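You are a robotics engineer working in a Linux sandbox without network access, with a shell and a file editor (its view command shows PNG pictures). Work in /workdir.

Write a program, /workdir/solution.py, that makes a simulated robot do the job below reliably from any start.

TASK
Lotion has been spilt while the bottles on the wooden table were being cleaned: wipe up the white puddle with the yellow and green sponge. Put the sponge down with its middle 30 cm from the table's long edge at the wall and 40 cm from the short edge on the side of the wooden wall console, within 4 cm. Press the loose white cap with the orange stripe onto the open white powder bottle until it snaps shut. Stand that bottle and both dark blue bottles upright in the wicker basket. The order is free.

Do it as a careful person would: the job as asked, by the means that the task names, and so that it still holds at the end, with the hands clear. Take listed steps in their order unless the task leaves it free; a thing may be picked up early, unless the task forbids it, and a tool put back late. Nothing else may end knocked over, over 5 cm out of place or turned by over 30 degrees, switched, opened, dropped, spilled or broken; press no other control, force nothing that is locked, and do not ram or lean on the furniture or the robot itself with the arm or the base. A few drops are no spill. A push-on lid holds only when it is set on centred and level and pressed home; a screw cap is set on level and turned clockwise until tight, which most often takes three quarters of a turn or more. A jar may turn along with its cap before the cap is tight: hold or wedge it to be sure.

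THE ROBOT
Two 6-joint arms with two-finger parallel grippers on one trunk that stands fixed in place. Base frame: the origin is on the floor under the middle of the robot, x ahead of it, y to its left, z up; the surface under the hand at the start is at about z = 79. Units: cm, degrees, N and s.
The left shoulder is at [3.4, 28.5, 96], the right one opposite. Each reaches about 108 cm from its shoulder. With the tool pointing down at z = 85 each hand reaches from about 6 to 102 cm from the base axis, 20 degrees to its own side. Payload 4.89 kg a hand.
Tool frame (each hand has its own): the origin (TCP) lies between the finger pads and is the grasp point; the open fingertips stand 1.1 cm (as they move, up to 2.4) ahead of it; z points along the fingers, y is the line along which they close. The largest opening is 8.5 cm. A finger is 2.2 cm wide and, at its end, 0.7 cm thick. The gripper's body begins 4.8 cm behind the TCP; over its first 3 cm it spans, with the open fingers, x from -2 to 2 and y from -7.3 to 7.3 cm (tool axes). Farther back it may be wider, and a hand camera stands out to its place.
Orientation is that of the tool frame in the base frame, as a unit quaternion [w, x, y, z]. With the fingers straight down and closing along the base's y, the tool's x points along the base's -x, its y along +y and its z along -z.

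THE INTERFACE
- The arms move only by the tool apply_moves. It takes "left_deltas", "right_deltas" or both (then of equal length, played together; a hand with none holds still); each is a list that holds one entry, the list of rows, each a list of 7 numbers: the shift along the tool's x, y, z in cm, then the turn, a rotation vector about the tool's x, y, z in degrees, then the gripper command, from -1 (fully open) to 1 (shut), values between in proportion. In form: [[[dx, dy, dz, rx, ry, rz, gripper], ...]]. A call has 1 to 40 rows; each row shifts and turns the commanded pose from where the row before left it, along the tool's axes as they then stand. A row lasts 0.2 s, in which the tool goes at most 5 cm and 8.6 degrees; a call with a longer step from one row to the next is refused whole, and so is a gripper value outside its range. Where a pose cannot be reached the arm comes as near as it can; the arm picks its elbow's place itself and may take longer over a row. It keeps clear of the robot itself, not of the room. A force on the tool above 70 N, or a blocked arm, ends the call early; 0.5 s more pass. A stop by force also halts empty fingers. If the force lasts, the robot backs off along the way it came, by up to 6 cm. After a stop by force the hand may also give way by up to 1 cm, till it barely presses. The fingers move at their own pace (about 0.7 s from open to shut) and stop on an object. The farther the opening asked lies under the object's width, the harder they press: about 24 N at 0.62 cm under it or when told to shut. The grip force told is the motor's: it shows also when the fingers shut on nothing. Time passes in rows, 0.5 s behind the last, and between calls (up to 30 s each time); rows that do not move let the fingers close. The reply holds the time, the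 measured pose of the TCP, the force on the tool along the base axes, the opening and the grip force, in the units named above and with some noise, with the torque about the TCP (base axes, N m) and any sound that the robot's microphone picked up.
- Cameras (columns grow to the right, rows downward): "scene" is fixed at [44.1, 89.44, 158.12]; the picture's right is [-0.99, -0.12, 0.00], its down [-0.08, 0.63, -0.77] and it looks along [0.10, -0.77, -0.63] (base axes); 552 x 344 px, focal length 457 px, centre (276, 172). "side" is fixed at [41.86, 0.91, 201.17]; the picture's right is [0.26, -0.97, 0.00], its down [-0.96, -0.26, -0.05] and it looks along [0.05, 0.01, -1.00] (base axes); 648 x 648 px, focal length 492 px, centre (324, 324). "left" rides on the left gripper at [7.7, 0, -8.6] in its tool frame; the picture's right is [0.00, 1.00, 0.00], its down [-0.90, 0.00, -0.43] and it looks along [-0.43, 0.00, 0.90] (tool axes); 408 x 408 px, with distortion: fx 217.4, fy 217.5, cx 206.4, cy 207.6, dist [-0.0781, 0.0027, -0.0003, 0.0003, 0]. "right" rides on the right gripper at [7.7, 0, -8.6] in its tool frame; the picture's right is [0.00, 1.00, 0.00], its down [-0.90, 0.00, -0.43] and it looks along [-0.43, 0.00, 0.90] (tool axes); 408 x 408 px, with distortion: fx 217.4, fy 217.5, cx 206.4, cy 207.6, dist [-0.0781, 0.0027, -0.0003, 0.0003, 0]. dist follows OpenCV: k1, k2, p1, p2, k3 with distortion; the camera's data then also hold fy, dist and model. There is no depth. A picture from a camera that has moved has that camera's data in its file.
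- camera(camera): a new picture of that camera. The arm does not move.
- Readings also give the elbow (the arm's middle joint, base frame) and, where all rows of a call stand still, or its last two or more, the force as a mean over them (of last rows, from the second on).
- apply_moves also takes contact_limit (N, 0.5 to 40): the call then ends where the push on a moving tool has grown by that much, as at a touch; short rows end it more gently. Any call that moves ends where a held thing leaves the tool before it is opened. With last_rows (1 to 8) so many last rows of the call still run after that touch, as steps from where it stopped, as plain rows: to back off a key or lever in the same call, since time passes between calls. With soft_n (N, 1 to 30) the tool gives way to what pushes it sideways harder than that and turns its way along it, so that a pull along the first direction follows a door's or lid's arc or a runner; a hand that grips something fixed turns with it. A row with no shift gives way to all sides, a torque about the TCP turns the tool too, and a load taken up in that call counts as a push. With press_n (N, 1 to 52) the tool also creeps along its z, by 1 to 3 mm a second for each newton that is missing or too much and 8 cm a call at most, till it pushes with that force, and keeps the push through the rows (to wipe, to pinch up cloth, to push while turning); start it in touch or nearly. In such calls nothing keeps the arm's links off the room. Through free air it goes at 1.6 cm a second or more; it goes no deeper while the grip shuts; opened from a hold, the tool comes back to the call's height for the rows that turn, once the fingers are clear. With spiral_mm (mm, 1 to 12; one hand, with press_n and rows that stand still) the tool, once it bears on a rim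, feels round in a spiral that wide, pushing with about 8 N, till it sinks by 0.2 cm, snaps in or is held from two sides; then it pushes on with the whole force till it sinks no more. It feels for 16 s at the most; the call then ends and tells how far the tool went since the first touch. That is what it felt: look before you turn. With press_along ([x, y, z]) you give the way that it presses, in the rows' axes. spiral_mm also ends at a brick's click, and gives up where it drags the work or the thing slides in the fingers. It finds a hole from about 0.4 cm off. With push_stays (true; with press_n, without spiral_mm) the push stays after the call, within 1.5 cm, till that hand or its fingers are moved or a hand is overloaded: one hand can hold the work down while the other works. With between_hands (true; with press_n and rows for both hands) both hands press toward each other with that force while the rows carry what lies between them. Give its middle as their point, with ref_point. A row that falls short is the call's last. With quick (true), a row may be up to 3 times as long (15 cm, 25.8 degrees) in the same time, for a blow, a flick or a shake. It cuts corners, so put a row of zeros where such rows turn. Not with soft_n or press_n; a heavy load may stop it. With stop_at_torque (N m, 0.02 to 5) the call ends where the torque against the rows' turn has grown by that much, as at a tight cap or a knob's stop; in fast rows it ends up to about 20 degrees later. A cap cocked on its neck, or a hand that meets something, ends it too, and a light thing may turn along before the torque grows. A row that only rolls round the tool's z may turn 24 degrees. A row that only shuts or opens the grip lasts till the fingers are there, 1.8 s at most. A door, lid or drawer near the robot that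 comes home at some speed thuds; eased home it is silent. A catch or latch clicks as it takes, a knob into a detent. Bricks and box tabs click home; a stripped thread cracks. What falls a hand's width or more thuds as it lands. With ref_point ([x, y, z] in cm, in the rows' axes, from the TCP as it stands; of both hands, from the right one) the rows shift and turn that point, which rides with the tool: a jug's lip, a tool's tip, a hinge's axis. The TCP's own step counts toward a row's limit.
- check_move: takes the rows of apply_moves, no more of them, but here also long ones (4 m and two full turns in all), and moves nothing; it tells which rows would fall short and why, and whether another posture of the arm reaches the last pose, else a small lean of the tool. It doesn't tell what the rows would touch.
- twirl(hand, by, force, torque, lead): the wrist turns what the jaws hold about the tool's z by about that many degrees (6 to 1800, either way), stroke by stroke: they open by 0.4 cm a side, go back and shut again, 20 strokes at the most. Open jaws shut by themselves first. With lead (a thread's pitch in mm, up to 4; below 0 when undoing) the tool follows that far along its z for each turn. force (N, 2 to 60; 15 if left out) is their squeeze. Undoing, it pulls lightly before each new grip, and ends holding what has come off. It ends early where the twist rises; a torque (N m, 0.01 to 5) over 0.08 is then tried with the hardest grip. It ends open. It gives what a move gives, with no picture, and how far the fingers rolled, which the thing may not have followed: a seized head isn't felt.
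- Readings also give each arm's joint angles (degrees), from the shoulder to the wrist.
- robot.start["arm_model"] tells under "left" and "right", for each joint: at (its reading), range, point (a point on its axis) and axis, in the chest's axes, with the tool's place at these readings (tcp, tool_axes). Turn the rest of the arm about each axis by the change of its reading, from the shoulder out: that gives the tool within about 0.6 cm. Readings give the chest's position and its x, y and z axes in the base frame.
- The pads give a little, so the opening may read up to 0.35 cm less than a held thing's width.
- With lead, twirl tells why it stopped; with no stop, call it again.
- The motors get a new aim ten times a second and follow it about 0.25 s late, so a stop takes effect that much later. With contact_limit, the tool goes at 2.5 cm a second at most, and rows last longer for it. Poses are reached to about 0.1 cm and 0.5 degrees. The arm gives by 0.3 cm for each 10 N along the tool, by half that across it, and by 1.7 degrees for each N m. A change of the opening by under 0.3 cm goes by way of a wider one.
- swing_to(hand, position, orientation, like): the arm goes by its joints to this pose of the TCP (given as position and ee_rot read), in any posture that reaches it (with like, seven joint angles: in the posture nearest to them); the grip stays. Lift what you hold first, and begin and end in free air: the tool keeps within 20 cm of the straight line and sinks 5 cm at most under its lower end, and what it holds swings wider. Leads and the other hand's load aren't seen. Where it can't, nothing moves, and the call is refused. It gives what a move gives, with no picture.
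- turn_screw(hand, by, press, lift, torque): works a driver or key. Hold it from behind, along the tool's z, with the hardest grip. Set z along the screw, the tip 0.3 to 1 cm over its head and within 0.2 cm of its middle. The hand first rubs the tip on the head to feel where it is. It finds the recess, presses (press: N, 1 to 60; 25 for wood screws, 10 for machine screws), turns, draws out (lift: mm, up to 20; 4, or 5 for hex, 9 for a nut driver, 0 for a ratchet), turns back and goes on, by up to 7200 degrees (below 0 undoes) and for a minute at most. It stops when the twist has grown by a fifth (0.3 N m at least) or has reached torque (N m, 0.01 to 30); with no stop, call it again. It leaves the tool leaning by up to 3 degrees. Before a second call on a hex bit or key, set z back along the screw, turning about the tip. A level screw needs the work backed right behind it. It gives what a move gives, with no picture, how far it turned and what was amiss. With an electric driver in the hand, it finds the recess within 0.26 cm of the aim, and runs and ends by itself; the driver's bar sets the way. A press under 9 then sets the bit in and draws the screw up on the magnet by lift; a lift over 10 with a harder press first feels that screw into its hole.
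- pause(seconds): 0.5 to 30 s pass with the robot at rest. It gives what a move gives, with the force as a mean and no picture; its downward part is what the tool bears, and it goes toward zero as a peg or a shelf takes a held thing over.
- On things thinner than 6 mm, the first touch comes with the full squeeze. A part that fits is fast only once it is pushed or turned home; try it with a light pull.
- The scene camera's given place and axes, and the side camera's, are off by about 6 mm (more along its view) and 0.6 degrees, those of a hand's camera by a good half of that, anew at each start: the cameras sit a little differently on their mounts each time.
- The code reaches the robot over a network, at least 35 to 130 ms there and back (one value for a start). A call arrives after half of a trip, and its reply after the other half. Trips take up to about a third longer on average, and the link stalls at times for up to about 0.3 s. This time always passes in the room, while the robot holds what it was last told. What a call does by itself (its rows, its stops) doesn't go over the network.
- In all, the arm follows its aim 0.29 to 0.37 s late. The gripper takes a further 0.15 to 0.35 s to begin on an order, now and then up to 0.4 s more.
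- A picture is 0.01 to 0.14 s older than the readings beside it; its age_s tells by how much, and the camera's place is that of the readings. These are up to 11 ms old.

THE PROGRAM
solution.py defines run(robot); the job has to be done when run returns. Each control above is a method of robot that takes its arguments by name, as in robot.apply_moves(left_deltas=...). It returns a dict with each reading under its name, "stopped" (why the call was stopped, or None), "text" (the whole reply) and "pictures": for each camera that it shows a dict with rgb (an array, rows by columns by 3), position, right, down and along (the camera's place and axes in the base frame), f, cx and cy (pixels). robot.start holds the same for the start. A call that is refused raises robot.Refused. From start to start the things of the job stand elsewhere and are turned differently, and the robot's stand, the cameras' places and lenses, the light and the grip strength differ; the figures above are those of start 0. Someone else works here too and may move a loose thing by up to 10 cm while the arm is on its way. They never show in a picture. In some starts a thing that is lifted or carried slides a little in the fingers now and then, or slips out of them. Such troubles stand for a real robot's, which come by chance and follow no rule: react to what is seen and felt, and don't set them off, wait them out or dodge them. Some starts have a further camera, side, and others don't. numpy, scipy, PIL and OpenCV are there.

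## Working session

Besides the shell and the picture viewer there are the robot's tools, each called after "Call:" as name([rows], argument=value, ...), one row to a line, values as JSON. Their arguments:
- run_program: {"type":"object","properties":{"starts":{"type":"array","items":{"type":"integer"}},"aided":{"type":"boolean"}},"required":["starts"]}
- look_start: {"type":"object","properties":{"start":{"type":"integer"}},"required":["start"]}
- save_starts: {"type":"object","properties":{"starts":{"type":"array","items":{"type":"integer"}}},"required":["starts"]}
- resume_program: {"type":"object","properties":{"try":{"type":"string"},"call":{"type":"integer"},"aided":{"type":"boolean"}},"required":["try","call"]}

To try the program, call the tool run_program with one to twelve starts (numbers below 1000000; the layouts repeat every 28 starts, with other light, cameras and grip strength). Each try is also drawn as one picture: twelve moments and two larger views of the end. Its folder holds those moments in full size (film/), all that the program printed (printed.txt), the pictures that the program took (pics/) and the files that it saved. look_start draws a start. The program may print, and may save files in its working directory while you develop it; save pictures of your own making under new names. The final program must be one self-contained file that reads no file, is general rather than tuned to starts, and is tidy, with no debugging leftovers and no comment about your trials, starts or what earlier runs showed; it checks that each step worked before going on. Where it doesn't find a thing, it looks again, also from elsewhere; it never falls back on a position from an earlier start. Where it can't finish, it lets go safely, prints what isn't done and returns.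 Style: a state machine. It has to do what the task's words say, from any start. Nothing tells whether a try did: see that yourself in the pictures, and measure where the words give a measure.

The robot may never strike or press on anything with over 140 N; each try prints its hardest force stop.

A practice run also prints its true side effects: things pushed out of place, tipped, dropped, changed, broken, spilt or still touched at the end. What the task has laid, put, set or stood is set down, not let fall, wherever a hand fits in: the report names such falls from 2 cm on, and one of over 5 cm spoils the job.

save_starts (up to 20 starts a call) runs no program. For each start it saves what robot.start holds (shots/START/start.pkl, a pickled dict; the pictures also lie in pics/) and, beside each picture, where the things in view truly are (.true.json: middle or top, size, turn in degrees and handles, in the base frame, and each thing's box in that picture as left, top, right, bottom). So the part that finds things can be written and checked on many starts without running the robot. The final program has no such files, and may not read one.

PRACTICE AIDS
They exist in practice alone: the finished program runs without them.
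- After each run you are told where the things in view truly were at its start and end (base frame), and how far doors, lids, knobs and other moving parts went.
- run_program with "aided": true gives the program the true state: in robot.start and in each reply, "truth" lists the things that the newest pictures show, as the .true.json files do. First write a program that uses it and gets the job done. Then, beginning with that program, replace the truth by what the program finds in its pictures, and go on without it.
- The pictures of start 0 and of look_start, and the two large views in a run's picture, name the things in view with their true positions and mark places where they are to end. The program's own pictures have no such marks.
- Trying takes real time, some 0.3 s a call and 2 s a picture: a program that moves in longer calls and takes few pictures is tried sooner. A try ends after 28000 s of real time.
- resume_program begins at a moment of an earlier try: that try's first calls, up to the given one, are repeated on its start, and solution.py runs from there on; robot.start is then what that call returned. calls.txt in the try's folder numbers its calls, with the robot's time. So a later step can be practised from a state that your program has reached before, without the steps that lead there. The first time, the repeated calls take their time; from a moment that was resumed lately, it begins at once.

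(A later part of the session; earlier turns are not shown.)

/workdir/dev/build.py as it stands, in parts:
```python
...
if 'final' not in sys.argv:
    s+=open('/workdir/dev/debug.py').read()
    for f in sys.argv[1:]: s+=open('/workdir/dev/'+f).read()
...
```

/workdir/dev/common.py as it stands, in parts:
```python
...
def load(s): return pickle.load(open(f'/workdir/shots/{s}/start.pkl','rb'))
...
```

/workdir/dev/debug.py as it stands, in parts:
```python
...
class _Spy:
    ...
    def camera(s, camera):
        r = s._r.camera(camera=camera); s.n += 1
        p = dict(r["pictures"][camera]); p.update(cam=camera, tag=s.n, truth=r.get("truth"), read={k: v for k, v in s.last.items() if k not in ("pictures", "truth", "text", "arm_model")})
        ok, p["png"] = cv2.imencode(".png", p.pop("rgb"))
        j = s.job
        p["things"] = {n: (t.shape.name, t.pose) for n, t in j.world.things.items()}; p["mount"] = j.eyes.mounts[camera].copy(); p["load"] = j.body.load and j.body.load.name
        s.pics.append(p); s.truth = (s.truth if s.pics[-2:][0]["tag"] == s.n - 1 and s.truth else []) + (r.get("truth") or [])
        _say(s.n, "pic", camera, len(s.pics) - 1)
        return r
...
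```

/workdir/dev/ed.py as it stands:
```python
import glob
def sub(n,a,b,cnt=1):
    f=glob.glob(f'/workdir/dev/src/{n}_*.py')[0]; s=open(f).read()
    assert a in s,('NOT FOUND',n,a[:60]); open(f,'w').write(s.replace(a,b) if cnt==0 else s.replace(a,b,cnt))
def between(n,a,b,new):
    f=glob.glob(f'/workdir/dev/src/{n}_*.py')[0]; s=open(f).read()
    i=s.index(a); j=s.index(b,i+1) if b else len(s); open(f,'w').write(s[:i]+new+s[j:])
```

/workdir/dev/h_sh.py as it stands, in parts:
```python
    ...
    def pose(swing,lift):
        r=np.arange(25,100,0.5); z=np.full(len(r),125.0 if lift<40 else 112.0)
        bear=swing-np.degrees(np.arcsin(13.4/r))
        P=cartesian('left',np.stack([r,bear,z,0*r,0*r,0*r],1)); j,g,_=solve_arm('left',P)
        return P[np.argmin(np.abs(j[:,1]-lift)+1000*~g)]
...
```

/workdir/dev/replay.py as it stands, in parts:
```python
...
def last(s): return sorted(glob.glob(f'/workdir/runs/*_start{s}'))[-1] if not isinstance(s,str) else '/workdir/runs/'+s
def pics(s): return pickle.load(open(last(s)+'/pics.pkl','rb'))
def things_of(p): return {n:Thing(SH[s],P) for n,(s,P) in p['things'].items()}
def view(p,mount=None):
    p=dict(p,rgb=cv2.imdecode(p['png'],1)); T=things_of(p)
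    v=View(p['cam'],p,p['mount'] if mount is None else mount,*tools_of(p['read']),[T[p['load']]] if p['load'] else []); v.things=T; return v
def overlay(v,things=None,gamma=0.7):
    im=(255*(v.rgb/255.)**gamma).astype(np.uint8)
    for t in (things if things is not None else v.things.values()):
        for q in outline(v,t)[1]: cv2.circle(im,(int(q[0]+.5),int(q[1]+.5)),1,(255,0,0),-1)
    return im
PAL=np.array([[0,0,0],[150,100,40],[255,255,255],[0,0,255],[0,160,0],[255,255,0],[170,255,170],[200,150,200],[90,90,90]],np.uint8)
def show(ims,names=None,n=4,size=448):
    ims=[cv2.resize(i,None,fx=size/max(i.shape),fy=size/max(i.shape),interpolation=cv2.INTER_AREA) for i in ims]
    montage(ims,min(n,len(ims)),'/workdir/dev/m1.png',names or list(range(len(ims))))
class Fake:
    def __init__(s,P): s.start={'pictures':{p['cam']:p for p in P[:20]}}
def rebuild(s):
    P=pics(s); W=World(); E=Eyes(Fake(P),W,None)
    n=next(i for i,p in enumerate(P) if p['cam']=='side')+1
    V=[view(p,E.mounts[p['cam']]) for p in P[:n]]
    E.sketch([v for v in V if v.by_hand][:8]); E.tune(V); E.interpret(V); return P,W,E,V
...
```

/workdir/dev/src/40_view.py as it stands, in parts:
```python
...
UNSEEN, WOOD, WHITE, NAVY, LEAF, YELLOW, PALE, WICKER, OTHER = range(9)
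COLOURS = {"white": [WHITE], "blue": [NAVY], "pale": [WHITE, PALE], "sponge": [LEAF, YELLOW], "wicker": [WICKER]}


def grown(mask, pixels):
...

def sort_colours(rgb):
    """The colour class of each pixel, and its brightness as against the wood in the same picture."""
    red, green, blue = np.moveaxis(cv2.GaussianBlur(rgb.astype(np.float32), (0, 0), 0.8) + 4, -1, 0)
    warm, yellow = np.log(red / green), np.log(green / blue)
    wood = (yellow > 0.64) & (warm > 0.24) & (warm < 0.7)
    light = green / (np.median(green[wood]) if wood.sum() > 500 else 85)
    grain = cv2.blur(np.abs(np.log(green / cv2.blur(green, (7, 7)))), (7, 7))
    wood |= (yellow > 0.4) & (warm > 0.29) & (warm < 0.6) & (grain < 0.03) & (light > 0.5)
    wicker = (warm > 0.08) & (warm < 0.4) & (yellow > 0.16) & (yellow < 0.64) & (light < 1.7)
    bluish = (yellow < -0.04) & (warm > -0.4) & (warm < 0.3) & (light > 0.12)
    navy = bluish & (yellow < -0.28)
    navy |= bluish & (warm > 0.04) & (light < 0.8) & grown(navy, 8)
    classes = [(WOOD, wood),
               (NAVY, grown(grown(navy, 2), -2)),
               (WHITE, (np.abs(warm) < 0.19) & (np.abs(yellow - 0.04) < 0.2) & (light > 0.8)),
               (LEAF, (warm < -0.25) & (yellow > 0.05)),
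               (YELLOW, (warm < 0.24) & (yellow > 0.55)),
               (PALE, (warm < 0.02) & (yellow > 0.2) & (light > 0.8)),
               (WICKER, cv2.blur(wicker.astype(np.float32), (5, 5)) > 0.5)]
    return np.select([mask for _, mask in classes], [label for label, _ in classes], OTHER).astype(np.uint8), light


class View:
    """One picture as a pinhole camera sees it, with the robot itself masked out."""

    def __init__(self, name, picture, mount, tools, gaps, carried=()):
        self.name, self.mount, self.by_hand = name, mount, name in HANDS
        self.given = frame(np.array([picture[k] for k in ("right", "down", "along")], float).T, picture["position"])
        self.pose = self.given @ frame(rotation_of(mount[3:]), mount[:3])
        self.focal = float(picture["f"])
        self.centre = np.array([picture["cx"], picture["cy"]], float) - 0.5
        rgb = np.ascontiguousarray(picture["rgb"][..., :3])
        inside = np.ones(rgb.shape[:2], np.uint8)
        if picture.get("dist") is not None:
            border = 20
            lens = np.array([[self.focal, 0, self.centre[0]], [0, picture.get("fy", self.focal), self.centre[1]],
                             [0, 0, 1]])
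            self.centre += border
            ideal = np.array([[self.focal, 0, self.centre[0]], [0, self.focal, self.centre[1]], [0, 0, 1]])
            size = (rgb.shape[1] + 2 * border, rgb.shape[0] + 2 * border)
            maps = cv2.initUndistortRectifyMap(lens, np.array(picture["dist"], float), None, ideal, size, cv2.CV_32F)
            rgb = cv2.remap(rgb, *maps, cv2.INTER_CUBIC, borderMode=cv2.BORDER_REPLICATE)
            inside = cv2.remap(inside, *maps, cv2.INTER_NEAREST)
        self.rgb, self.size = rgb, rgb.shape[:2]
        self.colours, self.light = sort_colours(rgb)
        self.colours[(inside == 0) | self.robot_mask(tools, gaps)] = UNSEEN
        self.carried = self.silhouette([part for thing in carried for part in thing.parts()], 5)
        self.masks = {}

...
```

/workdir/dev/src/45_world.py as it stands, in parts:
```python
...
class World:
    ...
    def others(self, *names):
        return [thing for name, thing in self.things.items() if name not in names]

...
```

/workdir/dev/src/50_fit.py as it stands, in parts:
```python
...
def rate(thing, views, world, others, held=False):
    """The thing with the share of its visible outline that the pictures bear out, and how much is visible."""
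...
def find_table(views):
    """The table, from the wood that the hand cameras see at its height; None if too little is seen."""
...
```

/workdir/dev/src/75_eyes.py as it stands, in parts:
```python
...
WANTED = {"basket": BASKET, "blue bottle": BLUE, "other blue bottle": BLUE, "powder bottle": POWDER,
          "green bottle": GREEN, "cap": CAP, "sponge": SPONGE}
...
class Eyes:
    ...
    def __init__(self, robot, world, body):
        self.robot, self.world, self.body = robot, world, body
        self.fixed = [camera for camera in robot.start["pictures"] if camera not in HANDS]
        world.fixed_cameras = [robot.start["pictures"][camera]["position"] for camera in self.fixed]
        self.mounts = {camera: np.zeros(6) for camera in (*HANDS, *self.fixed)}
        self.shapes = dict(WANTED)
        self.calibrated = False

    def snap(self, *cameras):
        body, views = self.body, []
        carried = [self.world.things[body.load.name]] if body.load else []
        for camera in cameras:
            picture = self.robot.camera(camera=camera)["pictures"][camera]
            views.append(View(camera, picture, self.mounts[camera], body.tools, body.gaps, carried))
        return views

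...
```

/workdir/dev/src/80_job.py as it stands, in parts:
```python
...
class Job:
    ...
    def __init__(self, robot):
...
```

```bash
cd /workdir/dev; cat > t_cast2.py <<'E'
from replay import *
rows=pickle.load(open('cast.pkl','rb'))
def chroma(rgb):
    r,g,b=np.moveaxis(cv2.GaussianBlur(rgb.astype(np.float32),(0,0),0.8)+4,-1,0); return np.log(r/g),np.log(g/b),g
out={}
for f in sorted(glob.glob('/workdir/shots/*/start.pkl')):
    s=int(f.split('/')[-2]); d=pickle.load(open(f,'rb'))
    for c,p in d['pictures'].items():
        w,y,g=chroma(p['rgb'][...,:3])
        grey=(np.abs(w)<0.4)&(np.abs(y)<0.35)&(g>40)
        e1=[np.median(w[grey]),np.median(y[grey])]
        g2=(np.abs(w-e1[0])<0.15)&(np.abs(y-e1[1])<0.15)&(g>40)
        e2=[np.median(w[g2]),np.median(y[g2])]
        wood=(y>0.6)&(w>0.05)
        out[s,c]=np.array(e1+e2+[np.median(w[wood]),np.median(y[wood]),grey.mean()]+list(rows[s,c][:6]))
for c in ('left','right','scene','side'):
    A=np.array([v for (s,k),v in out.items() if k==c])
    print(c,'grey frac min %.3f'%A[:,6].min(),'e1',np.round(np.median(A[:,:2],0),3),'e2',np.round(np.median(A[:,2:4],0),3),'wood',np.round(np.median(A[:,4:6],0),3))
    for nm,e in (('none',0*A[:,:2]),('e1',A[:,:2]),('e2',A[:,2:4]),('wood',A[:,4:6])):
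        W=A[:,7:9]-e; Wh=A[:,10:12]-e
        print('   ',nm,'wood',np.round(np.nanmedian(W,0),3),np.round(np.nanstd(W,0),3),np.round(np.nanmin(W,0),2),np.round(np.nanmax(W,0),2),'| white',np.round(np.nanmedian(Wh,0),3),np.round(np.nanstd(Wh,0),3),np.round(np.nanmin(Wh,0),2),np.round(np.nanmax(Wh,0),2))
    print('    wood green',np.round(np.percentile(A[:,9],[0,5,50,95,100])),'white green',np.round(np.nanpercentile(A[:,12],[0,5,50,95,100])))
pickle.dump(out,open('cast2.pkl','wb'))
E
python t_cast2.py
```

```text
left grey frac min 0.095 e1 [-0.021  0.061] e2 [-0.036  0.034] wood [0.384 1.081]
    none wood [0.383 1.07 ] [0.037 0.052] [0.29 0.93] [0.49 1.2 ] | white [-0.031  0.01 ] [0.036 0.033] [-0.12 -0.06] [0.09 0.12]
    e1 wood [0.406 1.023] [0.052 0.074] [0.21 0.77] [0.46 1.11] | white [-0.   -0.03] [0.05  0.062] [-0.19 -0.27] [0.07 0.04]
    e2 wood [0.434 1.048] [0.069 0.094] [0.18 0.7 ] [0.46 1.12] | white [ 0.019 -0.011] [0.067 0.084] [-0.23 -0.33] [0.07 0.04]
    wood wood [-0.001 -0.009] [0.001 0.009] [-0.   -0.05] [0. 0.] | white [-0.407 -1.072] [0.016 0.033] [-0.45 -1.14] [-0.32 -0.97]
    wood green [ 69.  72.  82.  98. 116.] white green [108. 121. 147. 187. 208.]
right grey frac min 0.116 e1 [-0.053  0.024] e2 [-0.056  0.018] wood [0.387 1.098]
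    none wood [0.387 1.092] [0.037 0.051] [0.21 0.93] [0.49 1.22] | white [-0.019  0.019] [0.039 0.032] [-0.21 -0.12] [0.09 0.1 ]
    e1 wood [0.442 1.067] [0.015 0.03 ] [0.4  0.98] [0.46 1.15] | white [ 0.035 -0.001] [0.02  0.022] [-0.01 -0.08] [0.12 0.09]
    e2 wood [0.446 1.072] [0.015 0.029] [0.41 0.98] [0.46 1.15] | white [0.037 0.002] [0.02 0.02] [-0.   -0.07] [0.13 0.1 ]
    wood wood [-0.    -0.007] [0.    0.005] [-0.   -0.02] [0. 0.] | white [-0.407 -1.077] [0.019 0.032] [-0.45 -1.15] [-0.3  -0.97]
    wood green [ 64.  66.  75.  97. 112.] white green [ 78. 110. 133. 172. 201.]
scene grey frac min 0.404 e1 [-0.052  0.016] e2 [-0.052  0.014] wood [0.384 1.091]
    none wood [0.384 1.095] [0.035 0.081] [0.28 0.91] [0.51 1.3 ] | white [-0.014  0.039] [0.039 0.04 ] [-0.13 -0.04] [0.11 0.14]
    e1 wood [0.436 1.087] [0.013 0.07 ] [0.41 0.92] [0.47 1.22] | white [0.033 0.021] [0.018 0.023] [-0.02 -0.02] [0.08 0.1 ]
    e2 wood [0.436 1.087] [0.013 0.069] [0.41 0.92] [0.48 1.22] | white [0.037 0.022] [0.018 0.022] [-0.02 -0.02] [0.08 0.1 ]
    wood wood [ 0. -0.] [0.001 0.007] [-0.   -0.01] [0.   0.03] | white [-0.403 -1.06 ] [0.016 0.069] [-0.45 -1.2 ] [-0.37 -0.88]
    wood green [37. 63. 72. 82. 97.] white green [ 67.  87. 113. 142. 153.]
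side grey frac min 0.212 e1 [-0.037  0.023] e2 [-0.036  0.027] wood [0.381 1.084]
    none wood [0.382 1.084] [0.025 0.056] [0.33 0.89] [0.46 1.21] | white [-0.065  0.01 ] [0.028 0.03 ] [-0.13 -0.08] [0.   0.07]
    e1 wood [0.418 1.056] [0.009 0.053] [0.4 0.9] [0.46 1.19] | white [-0.033 -0.019] [0.018 0.023] [-0.05 -0.09] [0.04 0.04]
    e2 wood [0.418 1.049] [0.008 0.056] [0.4  0.91] [0.45 1.2 ] | white [-0.033 -0.02 ] [0.018 0.029] [-0.05 -0.12] [0.04 0.04]
    wood wood [ 0.    -0.001] [0.    0.004] [-0.   -0.02] [0.   0.01] | white [-0.45 -1.08] [0.014 0.038] [-0.46 -1.16] [-0.38 -0.9 ]
    wood green [ 57.  64.  72.  86. 102.] white green [104. 117. 136. 166. 189.]
```

```bash
cd /workdir/dev; cat src/60_plan.py
```

```text
# ------------------------------------------------------------------ planning

Load = namedtuple("Load", "name shape hold")
Grasp = namedtuple("Grasp", "cost name hand pose width")
Plan = namedtuple("Plan", "cost grasp spot")
HAND_BALLS = np.array([[0, 0, -1, 5.5], [0, 0, -7, 7.5], [7.5, 0, -10, 3.5], [0, 0, -12, 5.5]])
APPROACH, LIFT = 7.0, 3.0
SLOTS = (0.0, -9.0, 9.0)
USUAL_COST = 3.5
ROW_SHIFT, ROW_TURN, ROW_JOINT = 4.4, 7.5, 11.0
NARROW, WIDE, ROUND = (0, 180), (90, 270), range(0, 360, 15)
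LEANS = (0, 15, 30, 45, 55, 65, -20, -40, -55)

# Where to take each shape: the width between the fingers, then height, azimuths, tilts, how far the TCP
# stays back from the shape's axis, and a cost. The powder bottle is held on its shoulder's edge, since a
# pad that ends just under that edge hooks into it.
GRIPS = {
    BLUE: [(4.1, 17.5, NARROW, LEANS, 0.0, 0.0), (4.1, 18.4, ROUND, LEANS, 0.0, 0.5),
           (4.1, 18.2, ROUND, (55, 65, -55, -65), 0.8, 2.0), (7.7, 10.5, WIDE, (55, 65, -55, -65), 0.4, 5.0),
           (4.4, 10.5, NARROW, (55, 65, -55, -65), 1.0, 5.0)],
    POWDER: [(4.1, 12.2, np.add(NARROW, skew), LEANS, 0.0, abs(skew) / 12) for skew in (0, -12, 12, -24, 24)]
    + [(7.0, 12.2, WIDE, LEANS, 0.0, 2.5), (7.0, 8.0, WIDE, (55, 65, -55, -65), 0.4, 3.0),
       (4.1, 8.0, NARROW, (55, 65, -55, -65), 1.0, 4.0)],
    CAP: [(4.1, 3.2, np.add(NARROW, skew), (0, 15, 30, -15, -30), 0.0, abs(skew) / 6) for skew in (0, -15, 15)]
    + [(7.0, 2.8, WIDE, (0, 15, 30, -15, -30), 0.0, 4.0), (7.0, 2.0, WIDE, (45, 135, -45, -135), 0.8, 0.0),
       (4.1, 2.4, NARROW, (45, -45), 1.0, 0.0)],
    SPONGE: [(6.4, 2.8, NARROW, (0, 15, 30, -15, -30), 0.0, 0.0), (6.4, 1.6, NARROW, (45, -45), 1.5, 0.0)],
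}
GRIPS[CAPPED] = [(width, 13.4 if height > 10 else height, azimuths, tilts, back + more, cost + more)
                 for width, height, azimuths, tilts, back, cost in GRIPS[POWDER] for more in (0.0, 0.8)]


@functools.lru_cache(maxsize=None)
def grips(shape):
    """For each width of a grip on this shape, the tool poses in the shape's frame and their costs."""
    ways, level = {}, 1.0 if shape.height > 10 else 30.0
    for width, height, azimuths, tilts, back, cost in GRIPS[shape]:
        for azimuth, tilt in itertools.product(azimuths, tilts):
            ways.setdefault(width, []).append((backed(tool_pose(height * UP, azimuth, tilt), back),
                                               cost + level * (min(abs(tilt), 65) / 55) ** 2 + (tilt < 0)))
    return {width: [np.array(column) for column in zip(*rows)] for width, rows in ways.items()}


def open_gap(width):
    """The opening with which the fingers come to a thing of this width, and leave it."""
    return min(width + 2.8, OPEN)


def shut_gap(shape, width):
    """The opening to ask for so as to hold a thing; the soft sponge is only squeezed a little."""
    return 0.67 * width if shape is SPONGE else 0.0


def backed(poses, distance):
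    """Tool poses drawn back along their own z."""
    return poses @ frame(np.eye(3), [0, 0, -distance])


def raised(poses, height):
    return frame(np.eye(3), height * UP) @ poses


class Planner:
    """Finds grasps, places and paths that keep the arm clear of everything in the world."""

    def __init__(self, world, tools):
        self.world, self.tools = world, tools
        self.random = np.random.default_rng(0)
        self.failures = []

    def park(self, hand):
        """A pose as far out of the other arm's way as the arm can swing, with the table in the camera's view."""
        places = np.array([[52, 36, 134], [52, 42, 134], [56, 54, 130], [52, 64, 128], [45, 66, 124], [38, 70, 122]])
        poses = tool_pose(places * [1, SIDE[hand], 1], np.full(len(places), -40.0 * SIDE[hand]), 10.0)
        far_off = tool_pose([30.0, -80.0 * SIDE[hand], 120.0], 0.0)
        room = np.minimum.accumulate(self.slack(hand, poses, other=far_off))
        return poses[np.flatnonzero(room >= min(room[0], 0.5))[-1]]

    def slack(self, hand, poses, gap=OPEN, load=None, target=None, skip=None, other=None):
        """For each pose, the room (cm) beyond the least that is allowed; -inf where it is out of reach.

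        The fingers may come close to the target and the load may touch it; the skipped thing does not count.
        Until the table is mapped, the fingers stay above the tallest things and the links above the basket.
        """
        _, good, links = solve_arm(hand, poses)
        out = np.full(len(poses), -np.inf)
        if not good.any():
            return out
        world, poses = self.world, poses[good]
        centres, radii = link_balls(links)
        centres = centres[good]
        fingers = apply(poses, gripper_points(round(gap, 1)))
        skip = (load.name if load else skip,)
        if world.clutter is None:
            off_front = np.maximum(centres[..., ::2] * [-1, 1] - [-FRONT_X, TABLE_Z + BASKET.height], 0)
            rooms = [fingers[..., 2] - TABLE_Z - TALLEST, np.linalg.norm(off_front, axis=-1) - radii - 0.5]
        else:
            rooms = [np.minimum(world.distance(centres, skip, 12.0), world.table.distance(centres)) - radii - 1.0,
                     world.distance(fingers, skip + (target,)) - 0.6,
                     4 * (world.table.distance(fingers + (1.0 if load else 0.3) * UP) - 0.4)]
        if target is not None:
            rooms.append(4 * (world.things[target].distance(fingers) - 0.2))
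        balls = HAND_BALLS
        if load:
            skin = apply(poses @ load.hold, load.shape.skin)
            rooms += [world.distance(skin, skip + (target,)) - 0.3, world.table.distance(skin + 3 * UP) - 0.3,
                      np.where(skin[..., 2] < TABLE_Z - 1, -1.0, 3.0)]
            axis = apply(load.hold, np.outer([0.2, 0.5, 0.8], UP) * load.shape.height)
            balls = np.vstack([balls, np.append(axis, np.full((3, 1), 4.5), 1)])
        own = apply(poses, balls[:, :3])
        apart = np.linalg.norm(own[:, :, None] - centres[:, None, :23], axis=-1) - balls[:, 3, None] - radii[:23]
        rooms.append(apart.min(2) - 1.0)
        idle = other_hand(hand)
        other = self.tools[idle] if other is None else other
        their, their_radii = link_balls(solve_arm(idle, other[None])[2])
        their = np.vstack([their[0], apply(other, HAND_BALLS[:, :3]), *world.fixed_cameras])
        their_radii = np.concatenate([their_radii, HAND_BALLS[:, 3], np.ones(len(world.fixed_cameras))])
        apart = np.linalg.norm(np.concatenate([centres, own], 1)[:, :, None] - their, axis=-1)
        rooms.append((apart - their_radii).min(2) - np.append(radii, balls[:, 3]) - 3.0)
        out[good] = np.min([room.min(1) for room in rooms], 0)
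        return out

    @staticmethod
    def strain(hand, poses):
        """A cost that grows toward the joints' limits and into the other arm's half of the table."""
        joints = solve_arm(hand, poses)[0]
        spare = np.minimum(joints - JOINT_LOW, JOINT_HIGH - joints)
        crossing = np.maximum(-SIDE[hand] * poses[:, 1, 3], 0) / 30
        return (np.maximum(1 - spare / 25, 0) ** 2).sum(1) * 2 + (joints[:, 5] / 200) ** 2 + crossing

    def sweep(self, hand, stages, cost, limit):
        """Rank candidates that each pass through several stages (poses, options of slack) of a move."""
        alive = np.ones(len(cost), bool)
        for poses, _ in stages:
            alive &= solve_arm(hand, poses)[1]
        cost = cost + np.max([self.strain(hand, poses) for poses, _ in stages], 0)
        order, ranked = np.flatnonzero(alive)[np.argsort(cost[alive])], []
        other = self.park(other_hand(hand))
        for start in range(0, len(order), 40):
            batch, least = order[start:start + 40], 3.0
            for poses, options in stages:
                if len(batch):
                    least = np.minimum(least, self.slack(hand, poses[batch], other=other, **options))
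                    batch, least = batch[least >= 0], least[least >= 0]
            ranked += [(cost[k] + 0.8 * max(2.2 - room, 0) ** 2, k) for k, room in zip(batch, np.atleast_1d(least))]
            if len(ranked) >= limit and sorted(ranked)[limit - 1][0] <= cost[order[start:start + 41][-1]] + 0.3:
                break
        return sorted(ranked)[:limit]

    def grasps(self, name, limit=12):
        """Ways to take a thing and lift it, the best first.

        A way costs more if the thing's weight would twist it in the fingers, or if one like it has failed.
        """
        thing, found = self.world.things[name], []
        heights = (0, LIFT, 8, BASKET.height + 2) if self.world.in_basket(thing) else (0, LIFT)
        for width, (poses, cost) in grips(thing.shape).items():
            poses = thing.pose @ poses
            cost = cost + 0.8 * np.abs((np.cross(thing.middle - poses[:, :3, 3], UP) * poses[:, :3, 1]).sum(1))
            stages = [(backed(poses, share * APPROACH), dict(gap=open_gap(width), target=name))
                      for share in (0, 0.4, 1)]
            stages += [(raised(poses, height), dict(gap=width, skip=name)) for height in heights]
            for hand in HANDS:
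                doubt = sum(1.5 + 4 * ((poses[:, :3, :3] * failed.pose[:3, :3]).sum((1, 2)) > 2.8)
                            for failed in self.failures if (failed.name, failed.hand) == (name, hand))
                found += [Grasp(total, name, hand, poses[k], width)
                          for total, k in self.sweep(hand, stages, cost + doubt, limit)]
        return sorted(found, key=lambda grasp: grasp.cost)

    def hover(self, shape, spot):
        """How high over its spot a load waits for the last look: clear of the basket's rim, if it is to go in."""
        inside = self.world.in_basket(Thing(shape, spot))
        return max(TABLE_Z + BASKET.height + 3.5 - spot[2, 3] if inside else 0, 4.0)

    def placing(self, hand, load, width, spots):
        """The cost and tool pose of the best way to leave the load at one of the spots (poses, costs)."""
        if not len(spots[0]):
            return np.inf, None
        poses, hover = spots[0] @ inverse(load.hold), self.hover(load.shape, spots[0][0])
        onto = "powder bottle" if spots[0][0][2, 3] > TABLE_Z + SHOULDER - 1 else None
        stages = [(raised(poses, share * hover), dict(gap=width, load=load, target=onto))
                  for share in (0, 0.3, 0.65, 1)]
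        stages += [(backed(poses, distance), dict(gap=open_gap(width), skip=load.name, target=onto))
                   for distance in (0, APPROACH)]
        ranked = self.sweep(hand, stages, spots[1], 1)
        return (ranked[0][0], poses[ranked[0][1]]) if ranked else (np.inf, None)

    def lookout(self, hand, load, gap, pose):
        """A pose over and beside the one for capping, from which the hand's camera sees past the cap."""
        poses = np.array([raised(pose, height) @ frame(np.eye(3), [-shift, 0, 0])
                          for shift in (6, 4, 2, 0) for height in (5, 8, 11, 4)])
        return poses[np.argmax(np.minimum(self.slack(hand, poses, gap, load), 1.0))]

    def transfer(self, name, spots):
        """The best way to bring a thing to one of the spots: its whole cost, the grasp and the spot."""
        thing, best = self.world.things[name], Plan(np.inf, None, None)
        for grasp in self.grasps(name):
            if grasp.cost >= best.cost:
                break
            load = Load(name, thing.shape, inverse(grasp.pose) @ thing.pose)
            cost, pose = self.placing(grasp.hand, load, grasp.width, spots)
            if grasp.cost + cost < best.cost:
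                best = Plan(grasp.cost + cost, grasp, pose @ load.hold)
        return best

    def packing(self, names):
        """How much harder than usual it is to stand these bottles in the basket, in the best order and slots."""
        best = np.inf if names else 0.0
        for name in names:
            for slot in free_slots(self.world, name):
                plan = self.transfer(name, basket_spots(self.world, name, slot))
                extra = max(plan.cost - USUAL_COST, 0)
                if extra < best:
                    with self.world.supposing(name, plan.spot):
                        best = min(best, extra + self.packing([other for other in names if other != name]))
                if best == 0:
                    return best
        return best

    def stroke(self, hand, load, gap, patch):
        """Tool poses that wipe over these points in widening circles, or None if there is no room for that."""
        angles = np.arange(0.0, 1441, 30)
        spiral = np.minimum(angles / 230, 1)[:, None] * turn(2, angles)[:, :, 0]
        spots = sponge_spots((patch.min(0) + patch.max(0)) / 2)[0]
        overhang = [np.maximum(np.abs(apply(inverse(spot), patch)) - SPONGE.half, 0).max() for spot in spots]
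        poses = spots @ inverse(load.hold)
        cost = overhang + np.array([gulf(self.tools[hand], pose)[1] for pose in poses]) / 120
        for radius in (2.0, 1.2):
            stages = [(frame(np.eye(3), shift) @ poses, dict(gap=gap, load=load))
                      for shift in (*(radius * spiral[-12::2]), 4 * UP)]
            for _, k in self.sweep(hand, stages, cost, 1):
                return frame(np.eye(3), radius * spiral) @ poses[k]
        return None

    def route(self, hand, goal, gap=OPEN, load=None, start=None, other=None):
        """Poses, one for each row, that lead to the goal through free air; None if no way is found."""
        start = self.tools[hand] if start is None else start
        first, last = polar(hand, start), polar(hand, goal)
        last[3] = first[3] + wrap(last[3] - first[3])
        ends = self.slack(hand, np.array([start, goal]), gap, load, other=other)
        best = (np.inf, None)
        for count, corners in enumerate(self.detours(first, last)):
            if count >= 24 and best[1] is not None:
                break
            knots = np.vstack([np.linspace(a, b, int(stride(a, b) * 2.5) + 2)[:-1]
                               for a, b in zip(corners, corners[1:])] + [corners[-1]])
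            poses = cartesian(hand, knots)
            joints, good, _ = solve_arm(hand, poses)
            gone = np.append(0, np.cumsum(np.maximum(stride(knots[:-1], knots[1:]),
                                                     np.abs(np.diff(joints, axis=0)).max(1) / ROW_JOINT)))
            if not good[gone > 0.5].all() or np.diff(gone).max() > 2.5 or gone[-1] >= best[0]:
                continue
            room = self.slack(hand, poses, gap, load, other=other)
            room[~good] = 0
            leaving = np.logical_and.accumulate(room < 0) * min(ends[0] - 0.4, 0)
            if (room < np.minimum(leaving, ends[1] - 0.1 + gone[-1] - gone)).any():
                continue
            cost = gone[-1] + len(corners) + 1.5 * np.trapezoid(np.maximum(3 - room, 0) ** 2, gone)
            if cost < best[0]:
                best = (cost, (knots, gone, room))
        return None if best[1] is None else cartesian(hand, paced(*best[1], 0.75 if load else 1.0))

    def detours(self, first, last):
        """Corner lists of paths to try: straight, over the top, and then by way of random places."""
        others = last - [0, 0, 0, 360 * np.sign(last[3] - first[3]), 0, 0]
        for end in (last, others):
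            yield [first, end]
        for rise, radius, end in itertools.product((0, 6, 12, 19, 27), (110, 85), (last, others)):
            height = min(first[2], end[2]) + rise if rise else max(first[2], end[2])
            yield [first] + [np.array([min(p[0], radius), p[1], max(p[2], height), *p[3:]]) for p in (first, end)] + [end]
        for _ in range(500):
            end = last if self.random.random() < 0.7 else others
            vias = [p + [-self.random.uniform(0, 6), 0, self.random.uniform(0, 20), 0, 0, 0] for p in (first, end)]
            middle = first + (end - first) * self.random.random(6)
            middle[[0, 2]] = self.random.uniform(35, 85), self.random.uniform(100, 135)
            yield [first, vias[0], middle, vias[1], end]


def polar(hand, pose):
    """A tool pose as radius and bearing from the arm's base, height, azimuth, tilt and roll."""
    offset = pose[:3, 3] - arm_base(hand)
    return np.array([np.hypot(*offset[:2]), heading(offset), pose[2, 3], *tool_angles(pose)])


def cartesian(hand, knots):
    radius, bearing, height, azimuth, tilt, roll = knots.T
    level = arm_base(hand)[:2] + radius[:, None] * turn(2, bearing)[:, :2, 0]
    return tool_pose(np.append(level, height[:, None], 1), azimuth, tilt, roll)


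def stride(a, b):
    """How many rows at full pace lie between polar poses."""
    d = b - a
    shift = np.sqrt(d[..., 0] ** 2 + (np.radians(d[..., 1]) * np.maximum(a[..., 0], b[..., 0])) ** 2 + d[..., 2] ** 2)
    return np.maximum(shift / ROW_SHIFT, np.linalg.norm(d[..., 3:], axis=-1) / ROW_TURN)


def paced(knots, gone, room, top):
    """One knot for each row: slow at the ends, in corners and where there is little room."""
    keep = np.append(True, np.diff(gone) > 1e-6)
    knots, gone, room = knots[keep], gone[keep], room[keep]
    if len(knots) < 3:
        return knots[-1:]
    steps = np.diff(gone)
    ways = np.diff(knots, axis=0) * [1, 1.2, 1, 0.3, 0.4, 0.4]
    ways /= np.linalg.norm(ways, axis=1, keepdims=True)
    pace = np.clip(0.3 + 0.15 * room, 0.25, top)
    pace[1:-1] = np.minimum(pace[1:-1], np.clip((ways[1:] * ways[:-1]).sum(1), 0.45, 1) ** 2)
    pace[[0, -1]] = 0.15
    pace = np.sqrt((pace ** 2 + 0.4 * np.abs(gone[:, None] - gone)).min(1))
    time = np.append(0, np.cumsum(2 * steps / (pace[1:] + pace[:-1])))
    ticks = np.linspace(0, time[-1], int(np.ceil(time[-1])) + 1)[1:]
    return np.stack([np.interp(ticks, time, column) for column in knots.T], 1)


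def taken_slots(world, name):
    """Where along the basket the things other than this one stand in it."""
    return [world.things["basket"].local(thing.middle)[0] for thing in world.others(name) if world.in_basket(thing)]


def free_slots(world, name):
    return [slot for slot in SLOTS if all(abs(slot - taken) > 4 for taken in taken_slots(world, name))]


def basket_spots(world, name, slot):
    """Poses for a bottle standing in the basket, with costs that favour this slot and room for the others."""
    x, y, yaw = (g.ravel() for g in np.meshgrid([-9.5, -8, -4.5, -1.5, 0, 1.5, 4.5, 8, 9.5], [-2.5, 0, 2.5], ROUND))
    off = np.abs(x - slot)
    cost = np.where(off < 5, 0.5 * off, 20 + 0.1 * off) + 0.1 * np.abs(y) + 0.6 * np.cos(np.radians(yaw)) ** 2
    if world.things[name].shape is not BLUE:
        cost += 0.1 * np.abs(x)
    for taken in taken_slots(world, name):
        cost += np.maximum(8.5 - np.abs(x - taken), 0)
    return world.things["basket"].pose @ frame(turn(2, yaw), np.stack([x, y, 0 * x + BASKET_FLOOR], 1)), cost


def table_spots(world, name, near, rest=UPRIGHT):
    """Poses for a thing on the open table, with costs that grow with the distance from a point."""
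    shape, corners = world.things[name].shape, world.table.outline()
    places = level_grid(corners.min(0), corners.max(0), 4.0).reshape(-1, 3).astype(float)
    room = np.minimum(world.distance(places + 0.4 * UP, (name,), 14.0), world.table.inset(places))
    room = np.minimum(room, np.linalg.norm(places[:, None] - world.spill, axis=2).min(1, initial=20.0))
    cost = 0.04 * np.linalg.norm((places - near)[:, :2], axis=1) + 0.4 * np.maximum(13 - room, 0)
    cost[(room < 6) | np.array([world.ground(place) > TABLE_Z for place in places])] = np.inf
    chosen = [k for k in np.argsort(cost)[:40] if cost[k] < np.inf]
    poses = np.array([resting(shape, *places[k, :2], yaw, rest) for k in chosen for yaw in range(0, 360, 30)])
    poses = poses.reshape(-1, 4, 4)
    return np.vstack([poses, poses @ frame(turn(2, 180), 0)]), np.tile(np.repeat(cost[chosen], 12), 2)


def sponge_spots(point, leeway=0.0):
    """Poses for the sponge flat on the table with its middle over this point or, at a cost, that far from it."""
    places = [point] + [point + leeway * flat(angle) for angle in range(0, 360, 45) if leeway]
    poses = np.array([resting(SPONGE, *place[:2], yaw) for place in places for yaw in ROUND])
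    return poses, 4 * np.linalg.norm((poses[:, :3, 3] - point)[:, :2], axis=1)


def seats(bottle):
    """The two poses of the cap, home on this bottle."""
    return bottle.pose @ frame(turn(2, np.array([0.0, 180.0])), SHOULDER * UP), np.zeros(2)
```

```bash
cd /workdir/dev; cat > t_cast2.py <<'E'
from replay import *
rows=pickle.load(open('cast.pkl','rb'))
def chroma(rgb):
    r,g,b=np.moveaxis(cv2.GaussianBlur(rgb.astype(np.float32),(0,0),0.8)+4,-1,0); return np.log(r/g),np.log(g/b),g
out={}
for f in sorted(glob.glob('/workdir/shots/*/start.pkl')):
    s=int(f.split('/')[-2]); d=pickle.load(open(f,'rb'))
    for c,p in d['pictures'].items():
        w,y,g=chroma(p['rgb'][...,:3])
        wood=(y>0.6)&(w>0.05)
        red=0.385-np.median(w[wood])
        grey=(np.abs(w+red+0.05)<0.08)&(np.abs(y)<0.35)&(g>40)
        blue=np.median(y[grey])-0.02
        out[s,c]=np.array([-red,blue,grey.mean(),wood.mean()]+list(rows[s,c][:6]))
for c in ('left','right','scene','side'):
    A=np.array([v for (s,k),v in out.items() if k==c])
    print(c,'grey frac min %.3f wood %.3f'%(A[:,2].min(),A[:,3].min()),'e',np.round(np.median(A[:,:2],0),3),np.round(A[:,:2].min(0),2),np.round(A[:,:2].max(0),2))
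    for nm,e in (('none',0*A[:,:2]),('e',A[:,:2])):
        W=A[:,4:6]-e; Wh=A[:,7:9]-e
        print('   ',nm,'wood',np.round(np.nanmedian(W,0),3),np.round(np.nanstd(W,0),3),np.round(np.nanmin(W,0),2),np.round(np.nanmax(W,0),2),'| white',np.round(np.nanmedian(Wh,0),3),np.round(np.nanstd(Wh,0),3),np.round(np.nanmin(Wh,0),2),np.round(np.nanmax(Wh,0),2))
print([(k,np.round(v[:2],2),round(v[6])) for k,v in out.items() if np.abs(v[:2]).max()>0.1 or v[6]<58 or v[6]>108])
E
python t_cast2.py
```

```text
left grey frac min 0.076 wood 0.360 e [-0.001  0.004] [-0.09 -0.1 ] [0.11 0.08]
    none wood [0.383 1.07 ] [0.037 0.052] [0.29 0.93] [0.49 1.2 ] | white [-0.031  0.01 ] [0.036 0.033] [-0.12 -0.06] [0.09 0.12]
    e wood [0.384 1.071] [0.001 0.03 ] [0.38 0.97] [0.39 1.14] | white [-0.022  0.012] [0.016 0.018] [-0.06 -0.06] [0.07 0.1 ]
right grey frac min 0.098 wood 0.352 e [ 0.002 -0.002] [-0.18 -0.14] [0.11 0.12]
    none wood [0.387 1.092] [0.037 0.051] [0.21 0.93] [0.49 1.22] | white [-0.019  0.019] [0.039 0.032] [-0.21 -0.12] [0.09 0.1 ]
    e wood [0.385 1.092] [0.    0.028] [0.38 1.  ] [0.39 1.17] | white [-0.022  0.022] [0.019 0.02 ] [-0.06 -0.03] [0.08 0.12]
scene grey frac min 0.333 wood 0.163 e [-0.001 -0.007] [-0.11 -0.07] [0.13 0.08]
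    none wood [0.384 1.095] [0.035 0.081] [0.28 0.91] [0.51 1.3 ] | white [-0.014  0.039] [0.039 0.04 ] [-0.13 -0.04] [0.11 0.14]
    e wood [0.385 1.107] [0.001 0.068] [0.38 0.94] [0.39 1.24] | white [-0.018  0.043] [0.016 0.022] [-0.07  0.  ] [0.02 0.12]
side grey frac min 0.169 wood 0.227 e [-0.004  0.004] [-0.05 -0.1 ] [0.07 0.11]
    none wood [0.382 1.084] [0.025 0.056] [0.33 0.89] [0.46 1.21] | white [-0.065  0.01 ] [0.028 0.03 ] [-0.13 -0.08] [0.   0.07]
    e wood [0.385 1.07 ] [0.    0.051] [0.38 0.93] [0.39 1.21] | white [-0.065  0.   ] [0.014 0.024] [-0.08 -0.08] [0.   0.05]
[((26, 'right'), array([0.11, 0.05]), 68), ((30, 'scene'), array([0.04, 0.03]), 37), ((308, 'right'), array([-0.18, -0.14]), 64), ((324, 'right'), array([0.07, 0.12]), 69), ((33, 'left'), array([-0.07, -0.04]), 116), ((401, 'scene'), array([0.13, 0.07]), 70), ((404, 'left'), array([-0.09, -0.1 ]), 95), ((404, 'side'), array([0.02, 0.02]), 57), ((409, 'left'), array([0.11, 0.08]), 71), ((414, 'right'), array([-0.04, -0.01]), 112), ((421, 'right'), array([0.1 , 0.07]), 75), ((448, 'side'), array([-0.01,  0.11]), 66), ((7, 'scene'), array([-0.11, -0.07]), 72)]
```

```bash
cd /workdir/dev; cp -r src src_v4; cat > e1.py <<'E'
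from ed import *
sub(40,'''def sort_colours(rgb):
    """The colour class of each pixel, and its brightness as against the wood in the same picture."""
    red, green, blue = np.moveaxis(cv2.GaussianBlur(rgb.astype(np.float32), (0, 0), 0.8) + 4, -1, 0)
    warm, yellow = np.log(red / green), np.log(green / blue)
''','''def tints(rgb):
    """For each pixel: how much redder than green and how much greener than blue it is (as logs), and its green."""
    red, green, blue = np.moveaxis(cv2.GaussianBlur(rgb[..., :3].astype(np.float32), (0, 0), 0.8) + 4, -1, 0)
    return np.log(red / green), np.log(green / blue), green


def white_balance(rgb):
    """Gains that take a camera's colour cast out: the wood sets the one for red, grey things the one for blue."""
    warm, yellow, green = tints(rgb)
    wood = (yellow > 0.6) & (warm > 0.05)
    red = WOOD_WARMTH - np.median(warm[wood]) if wood.mean() > 0.05 else 0.0
    grey = (np.abs(warm + red + 0.05) < 0.08) & (np.abs(yellow) < 0.35) & (green > 40)
    blue = np.median(yellow[grey]) - 0.02 if grey.mean() > 0.03 else 0.0
    return np.exp([red, 0.0, blue])


def sort_colours(rgb):
    """The colour class of each pixel, and its brightness as against the wood in the same picture."""
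    warm, yellow, green = tints(rgb)
''')
sub(40,'''"wicker": [WICKER]}
''','''"wicker": [WICKER]}
WOOD_WARMTH = 0.385
''')
sub(40,"def __init__(self, name, picture, mount, tools, gaps, carried=()):","def __init__(self, name, picture, mount, gains, tools, gaps, carried=()):")
sub(40,'''rgb = np.ascontiguousarray(picture["rgb"][..., :3])''','''rgb = np.clip(picture["rgb"][..., :3] * gains + 0.5, 0, 255).astype(np.uint8)''')
sub(75,'''        self.shapes = dict(WANTED)
''','''        self.gains = {camera: white_balance(robot.start["pictures"][camera]["rgb"]) for camera in self.mounts}
        self.shapes = dict(WANTED)
''')
sub(75,"View(camera, picture, self.mounts[camera], body.tools, body.gaps, carried)","View(camera, picture, self.mounts[camera], self.gains[camera], body.tools, body.gaps, carried)")
E
python e1.py; grep -n "View(" *.py | cut -c1-170; cat t_marks.py | head -20; ls /workdir/runs | tail -40
```

```text
e1.py:36:sub(75,"View(camera, picture, self.mounts[camera], body.tools, body.gaps, carried)","View(camera, picture, self.mounts[camera], self.gains[camera], body.tools, b
rep.py:9:    v=View(p['cam'],p,p['mount'] if mount is None else mount,*tools_of(p['read']),[T[p['load']]] if p['load'] else []); v.things=T; return v
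replay.py:12:    v=View(p['cam'],p,p['mount'] if mount is None else mount,*tools_of(p['read']),[T[p['load']]] if p['load'] else []); v.things=T; return v
solution_fallback1.py:1363:            views.append(View(camera, picture, self.mounts[camera], body.tools, body.gaps, carried))
t_cast.py:8:        v=View(c,p,np.zeros(6),T,G); w,y,g=chroma(v.rgb)
t_col.py:11:        for c,p in st['pictures'].items(): yield s,View(c,p,np.zeros(6),*tools_of(st))
t_col.py:13:        for p in pickle.load(open(f,'rb')): yield int(f.split('start')[1].split('/')[0]),View(p['cam'],p,np.zeros(6),*tools_of(p['read']))
t_det.py:13:    V=[View(p['cam'],p,mounts[p['cam']],*tools_of(p['read'])) for p in P]
t_view.py:8:        p=P[i]; v=View(p['cam'],p,np.zeros(6),*tools_of(p['read']))
from replay import *
def surveys(s):
    P=pics(s); L=open(last(s)+'/log.txt').read().splitlines(); out=[]; cur=None
    for l in L:
        if l.startswith('== survey'): cur=[]
        elif cur is not None and ' pic ' in l: cur.append(int(l.split()[-1]))
        elif l.startswith('    table') and cur: out.append(cur); cur=None
    return P,out
if __name__=='__main__':
  for s,ks in (('015_start107',(0,1,2,6,7,8)),('015_start120',(0,1,2)),('015_start108',(0,)),('015_start111',(0,)),('015_start114',(0,)),('015_start119',(0,))):
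    _,W,E,V=rebuild(s); P,S=surveys(s)
    for k in ks:
        if k>=len(S): continue
        V=[view(P[i],E.mounts[P[i]['cam']]) for i in S[k]]
        W.things=things_of(P[S[k][-1]+1]); c=W.things.pop('cap',None)
        if c is None: continue
        out=''
        for rest,dy in (('upright',0),('inverted',0),('flat',0),('flat',180)):
            t=fit(Thing(CAP,resting(CAP,*c.middle[:2],c.yaw+dy,rest)),V,W,W.others())
            out+=f' | {rest} {rate(t,V,W,W.others()).share:.2f} m {marked(t,V,W.others()):.3f}'
015_start121
015_start122
015_start123
016_start107
017_start200
017_start201
017_start202
017_start203
017_start204
017_start205
017_start206
017_start219
018_start300
018_start301
018_start302
018_start304
019_start303
019_start305
019_start306
019_start312
019_start313
019_start314
019_start317
019_start320
019_start323
019_start326
019_start327
019_start331
021_start303
021_start308
021_start309
021_start311
021_start315
021_start316
021_start318
021_start321
021_start324
021_start325
021_start331
021_start334
```

```bash
cd /workdir/dev; python - <<'E'
s=open('replay.py').read()
s=s.replace("def pics(s): return pickle.load(open(last(s)+'/pics.pkl','rb'))","""def pics(s):
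    P=pickle.load(open(last(s)+'/pics.pkl','rb')); f='/workdir/shots/%s/start.pkl'%last(s).split('start')[-1]; G={}
    if os.path.exists(f): G={c:white_balance(p['rgb']) for c,p in pickle.load(open(f,'rb'))['pictures'].items()}
    for p in P:
        if p['cam'] not in G: G[p['cam']]=white_balance(cv2.imdecode(p['png'],1))
        p.setdefault('gains',G[p['cam']] if not os.environ.get('NOWB') else np.ones(3))
    return P""")
s=s.replace("p['mount'] if mount is None else mount,*tools_of","p['mount'] if mount is None else mount,p['gains'],*tools_of")
s=s.replace("s.start={'pictures':{p['cam']:p for p in P[:20]}}","s.start={'pictures':{p['cam']:dict(p,rgb=cv2.imdecode(p['png'],1)) for p in P[:20][::-1]}}; s.start['pictures']={c:s.start['pictures'][c] for c in ('scene','side','left','right') if c in s.start['pictures']}")
open('replay.py','w').write(s)
s=open('debug.py').read()
s=s.replace('p["mount"] = j.eyes.mounts[camera].copy();','p["mount"] = j.eyes.mounts[camera].copy(); p["gains"] = j.eyes.gains[camera];')
open('debug.py','w').write(s)
E
cat > t_x.py <<'E'
from replay import *
P,W,E,V=rebuild(324)
print(E.fixed,{k:np.round(m,1) for k,m in E.mounts.items()})
for n,t in W.things.items(): print(n,np.round(t.middle,1),[ (c,np.round(rate(t,[v for v in V if v.name==c],W,W.others(n))[1:],2).tolist()) for c in ('scene','side','left','right')])
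P8=pics(308); print([p['cam'] for p in P8][:12])
V8=[view(p) for p in P8[:8]]
print(find_table(V8).pose[:2,3])
v=[v for v in V if v.name=='scene'][0]
show([overlay(v,W.things.values()),PAL[v.colours],V8[5].rgb,PAL[V8[5].colours]],n=2,size=700)
E
python t_x.py
```

```text
['side'] {'left': array([-0.2,  0.1,  0.3,  0.1, -0.1,  0.1]), 'right': array([ 0.6, -0.1, -0.4,  0.2, -0.1,  0.4]), 'scene': array([0., 0., 0., 0., 0., 0.]), 'side': array([ 0.2, -0. , -0.1, -0.1,  0.1, -0.2])}
basket [45.6 22.5 84.5] [('scene', [0.0, 30.0]), ('side', [0.93, 70.0]), ('left', [0.93, 288.0]), ('right', [0.86, 141.0])]
blue bottle [101.1  11.6  88.8] [('scene', [0.0, 0.0]), ('side', [0.92, 57.0]), ('left', [0.96, 202.0]), ('right', [0.96, 156.0])]
other blue bottle [83.7 -9.5 88.8] [('scene', [0.0, 0.0]), ('side', [0.93, 66.0]), ('left', [0.98, 264.0]), ('right', [0.96, 282.0])]
powder bottle [86.  20.8 86.4] [('scene', [0.0, 8.0]), ('side', [0.93, 63.0]), ('left', [0.98, 283.0]), ('right', [0.94, 120.0])]
green bottle [93.5 34.4 88.4] [('scene', [0.0, 3.0]), ('side', [0.91, 50.0]), ('left', [0.91, 234.0]), ('right', [0.61, 13.0])]
cap [77.  7. 81.] [('scene', [0.0, 0.0]), ('side', [0.88, 37.0]), ('left', [0.89, 144.0]), ('right', [0.82, 99.0])]
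sponge [ 52.7 -27.   80.6] [('scene', [0.0, 8.0]), ('side', [0.84, 52.0]), ('left', [0.9, 138.0]), ('right', [0.94, 226.0])]
['left', 'left', 'left', 'left', 'right', 'right', 'right', 'right', 'left', 'left', 'left', 'left']
[64.25  9.75]
```

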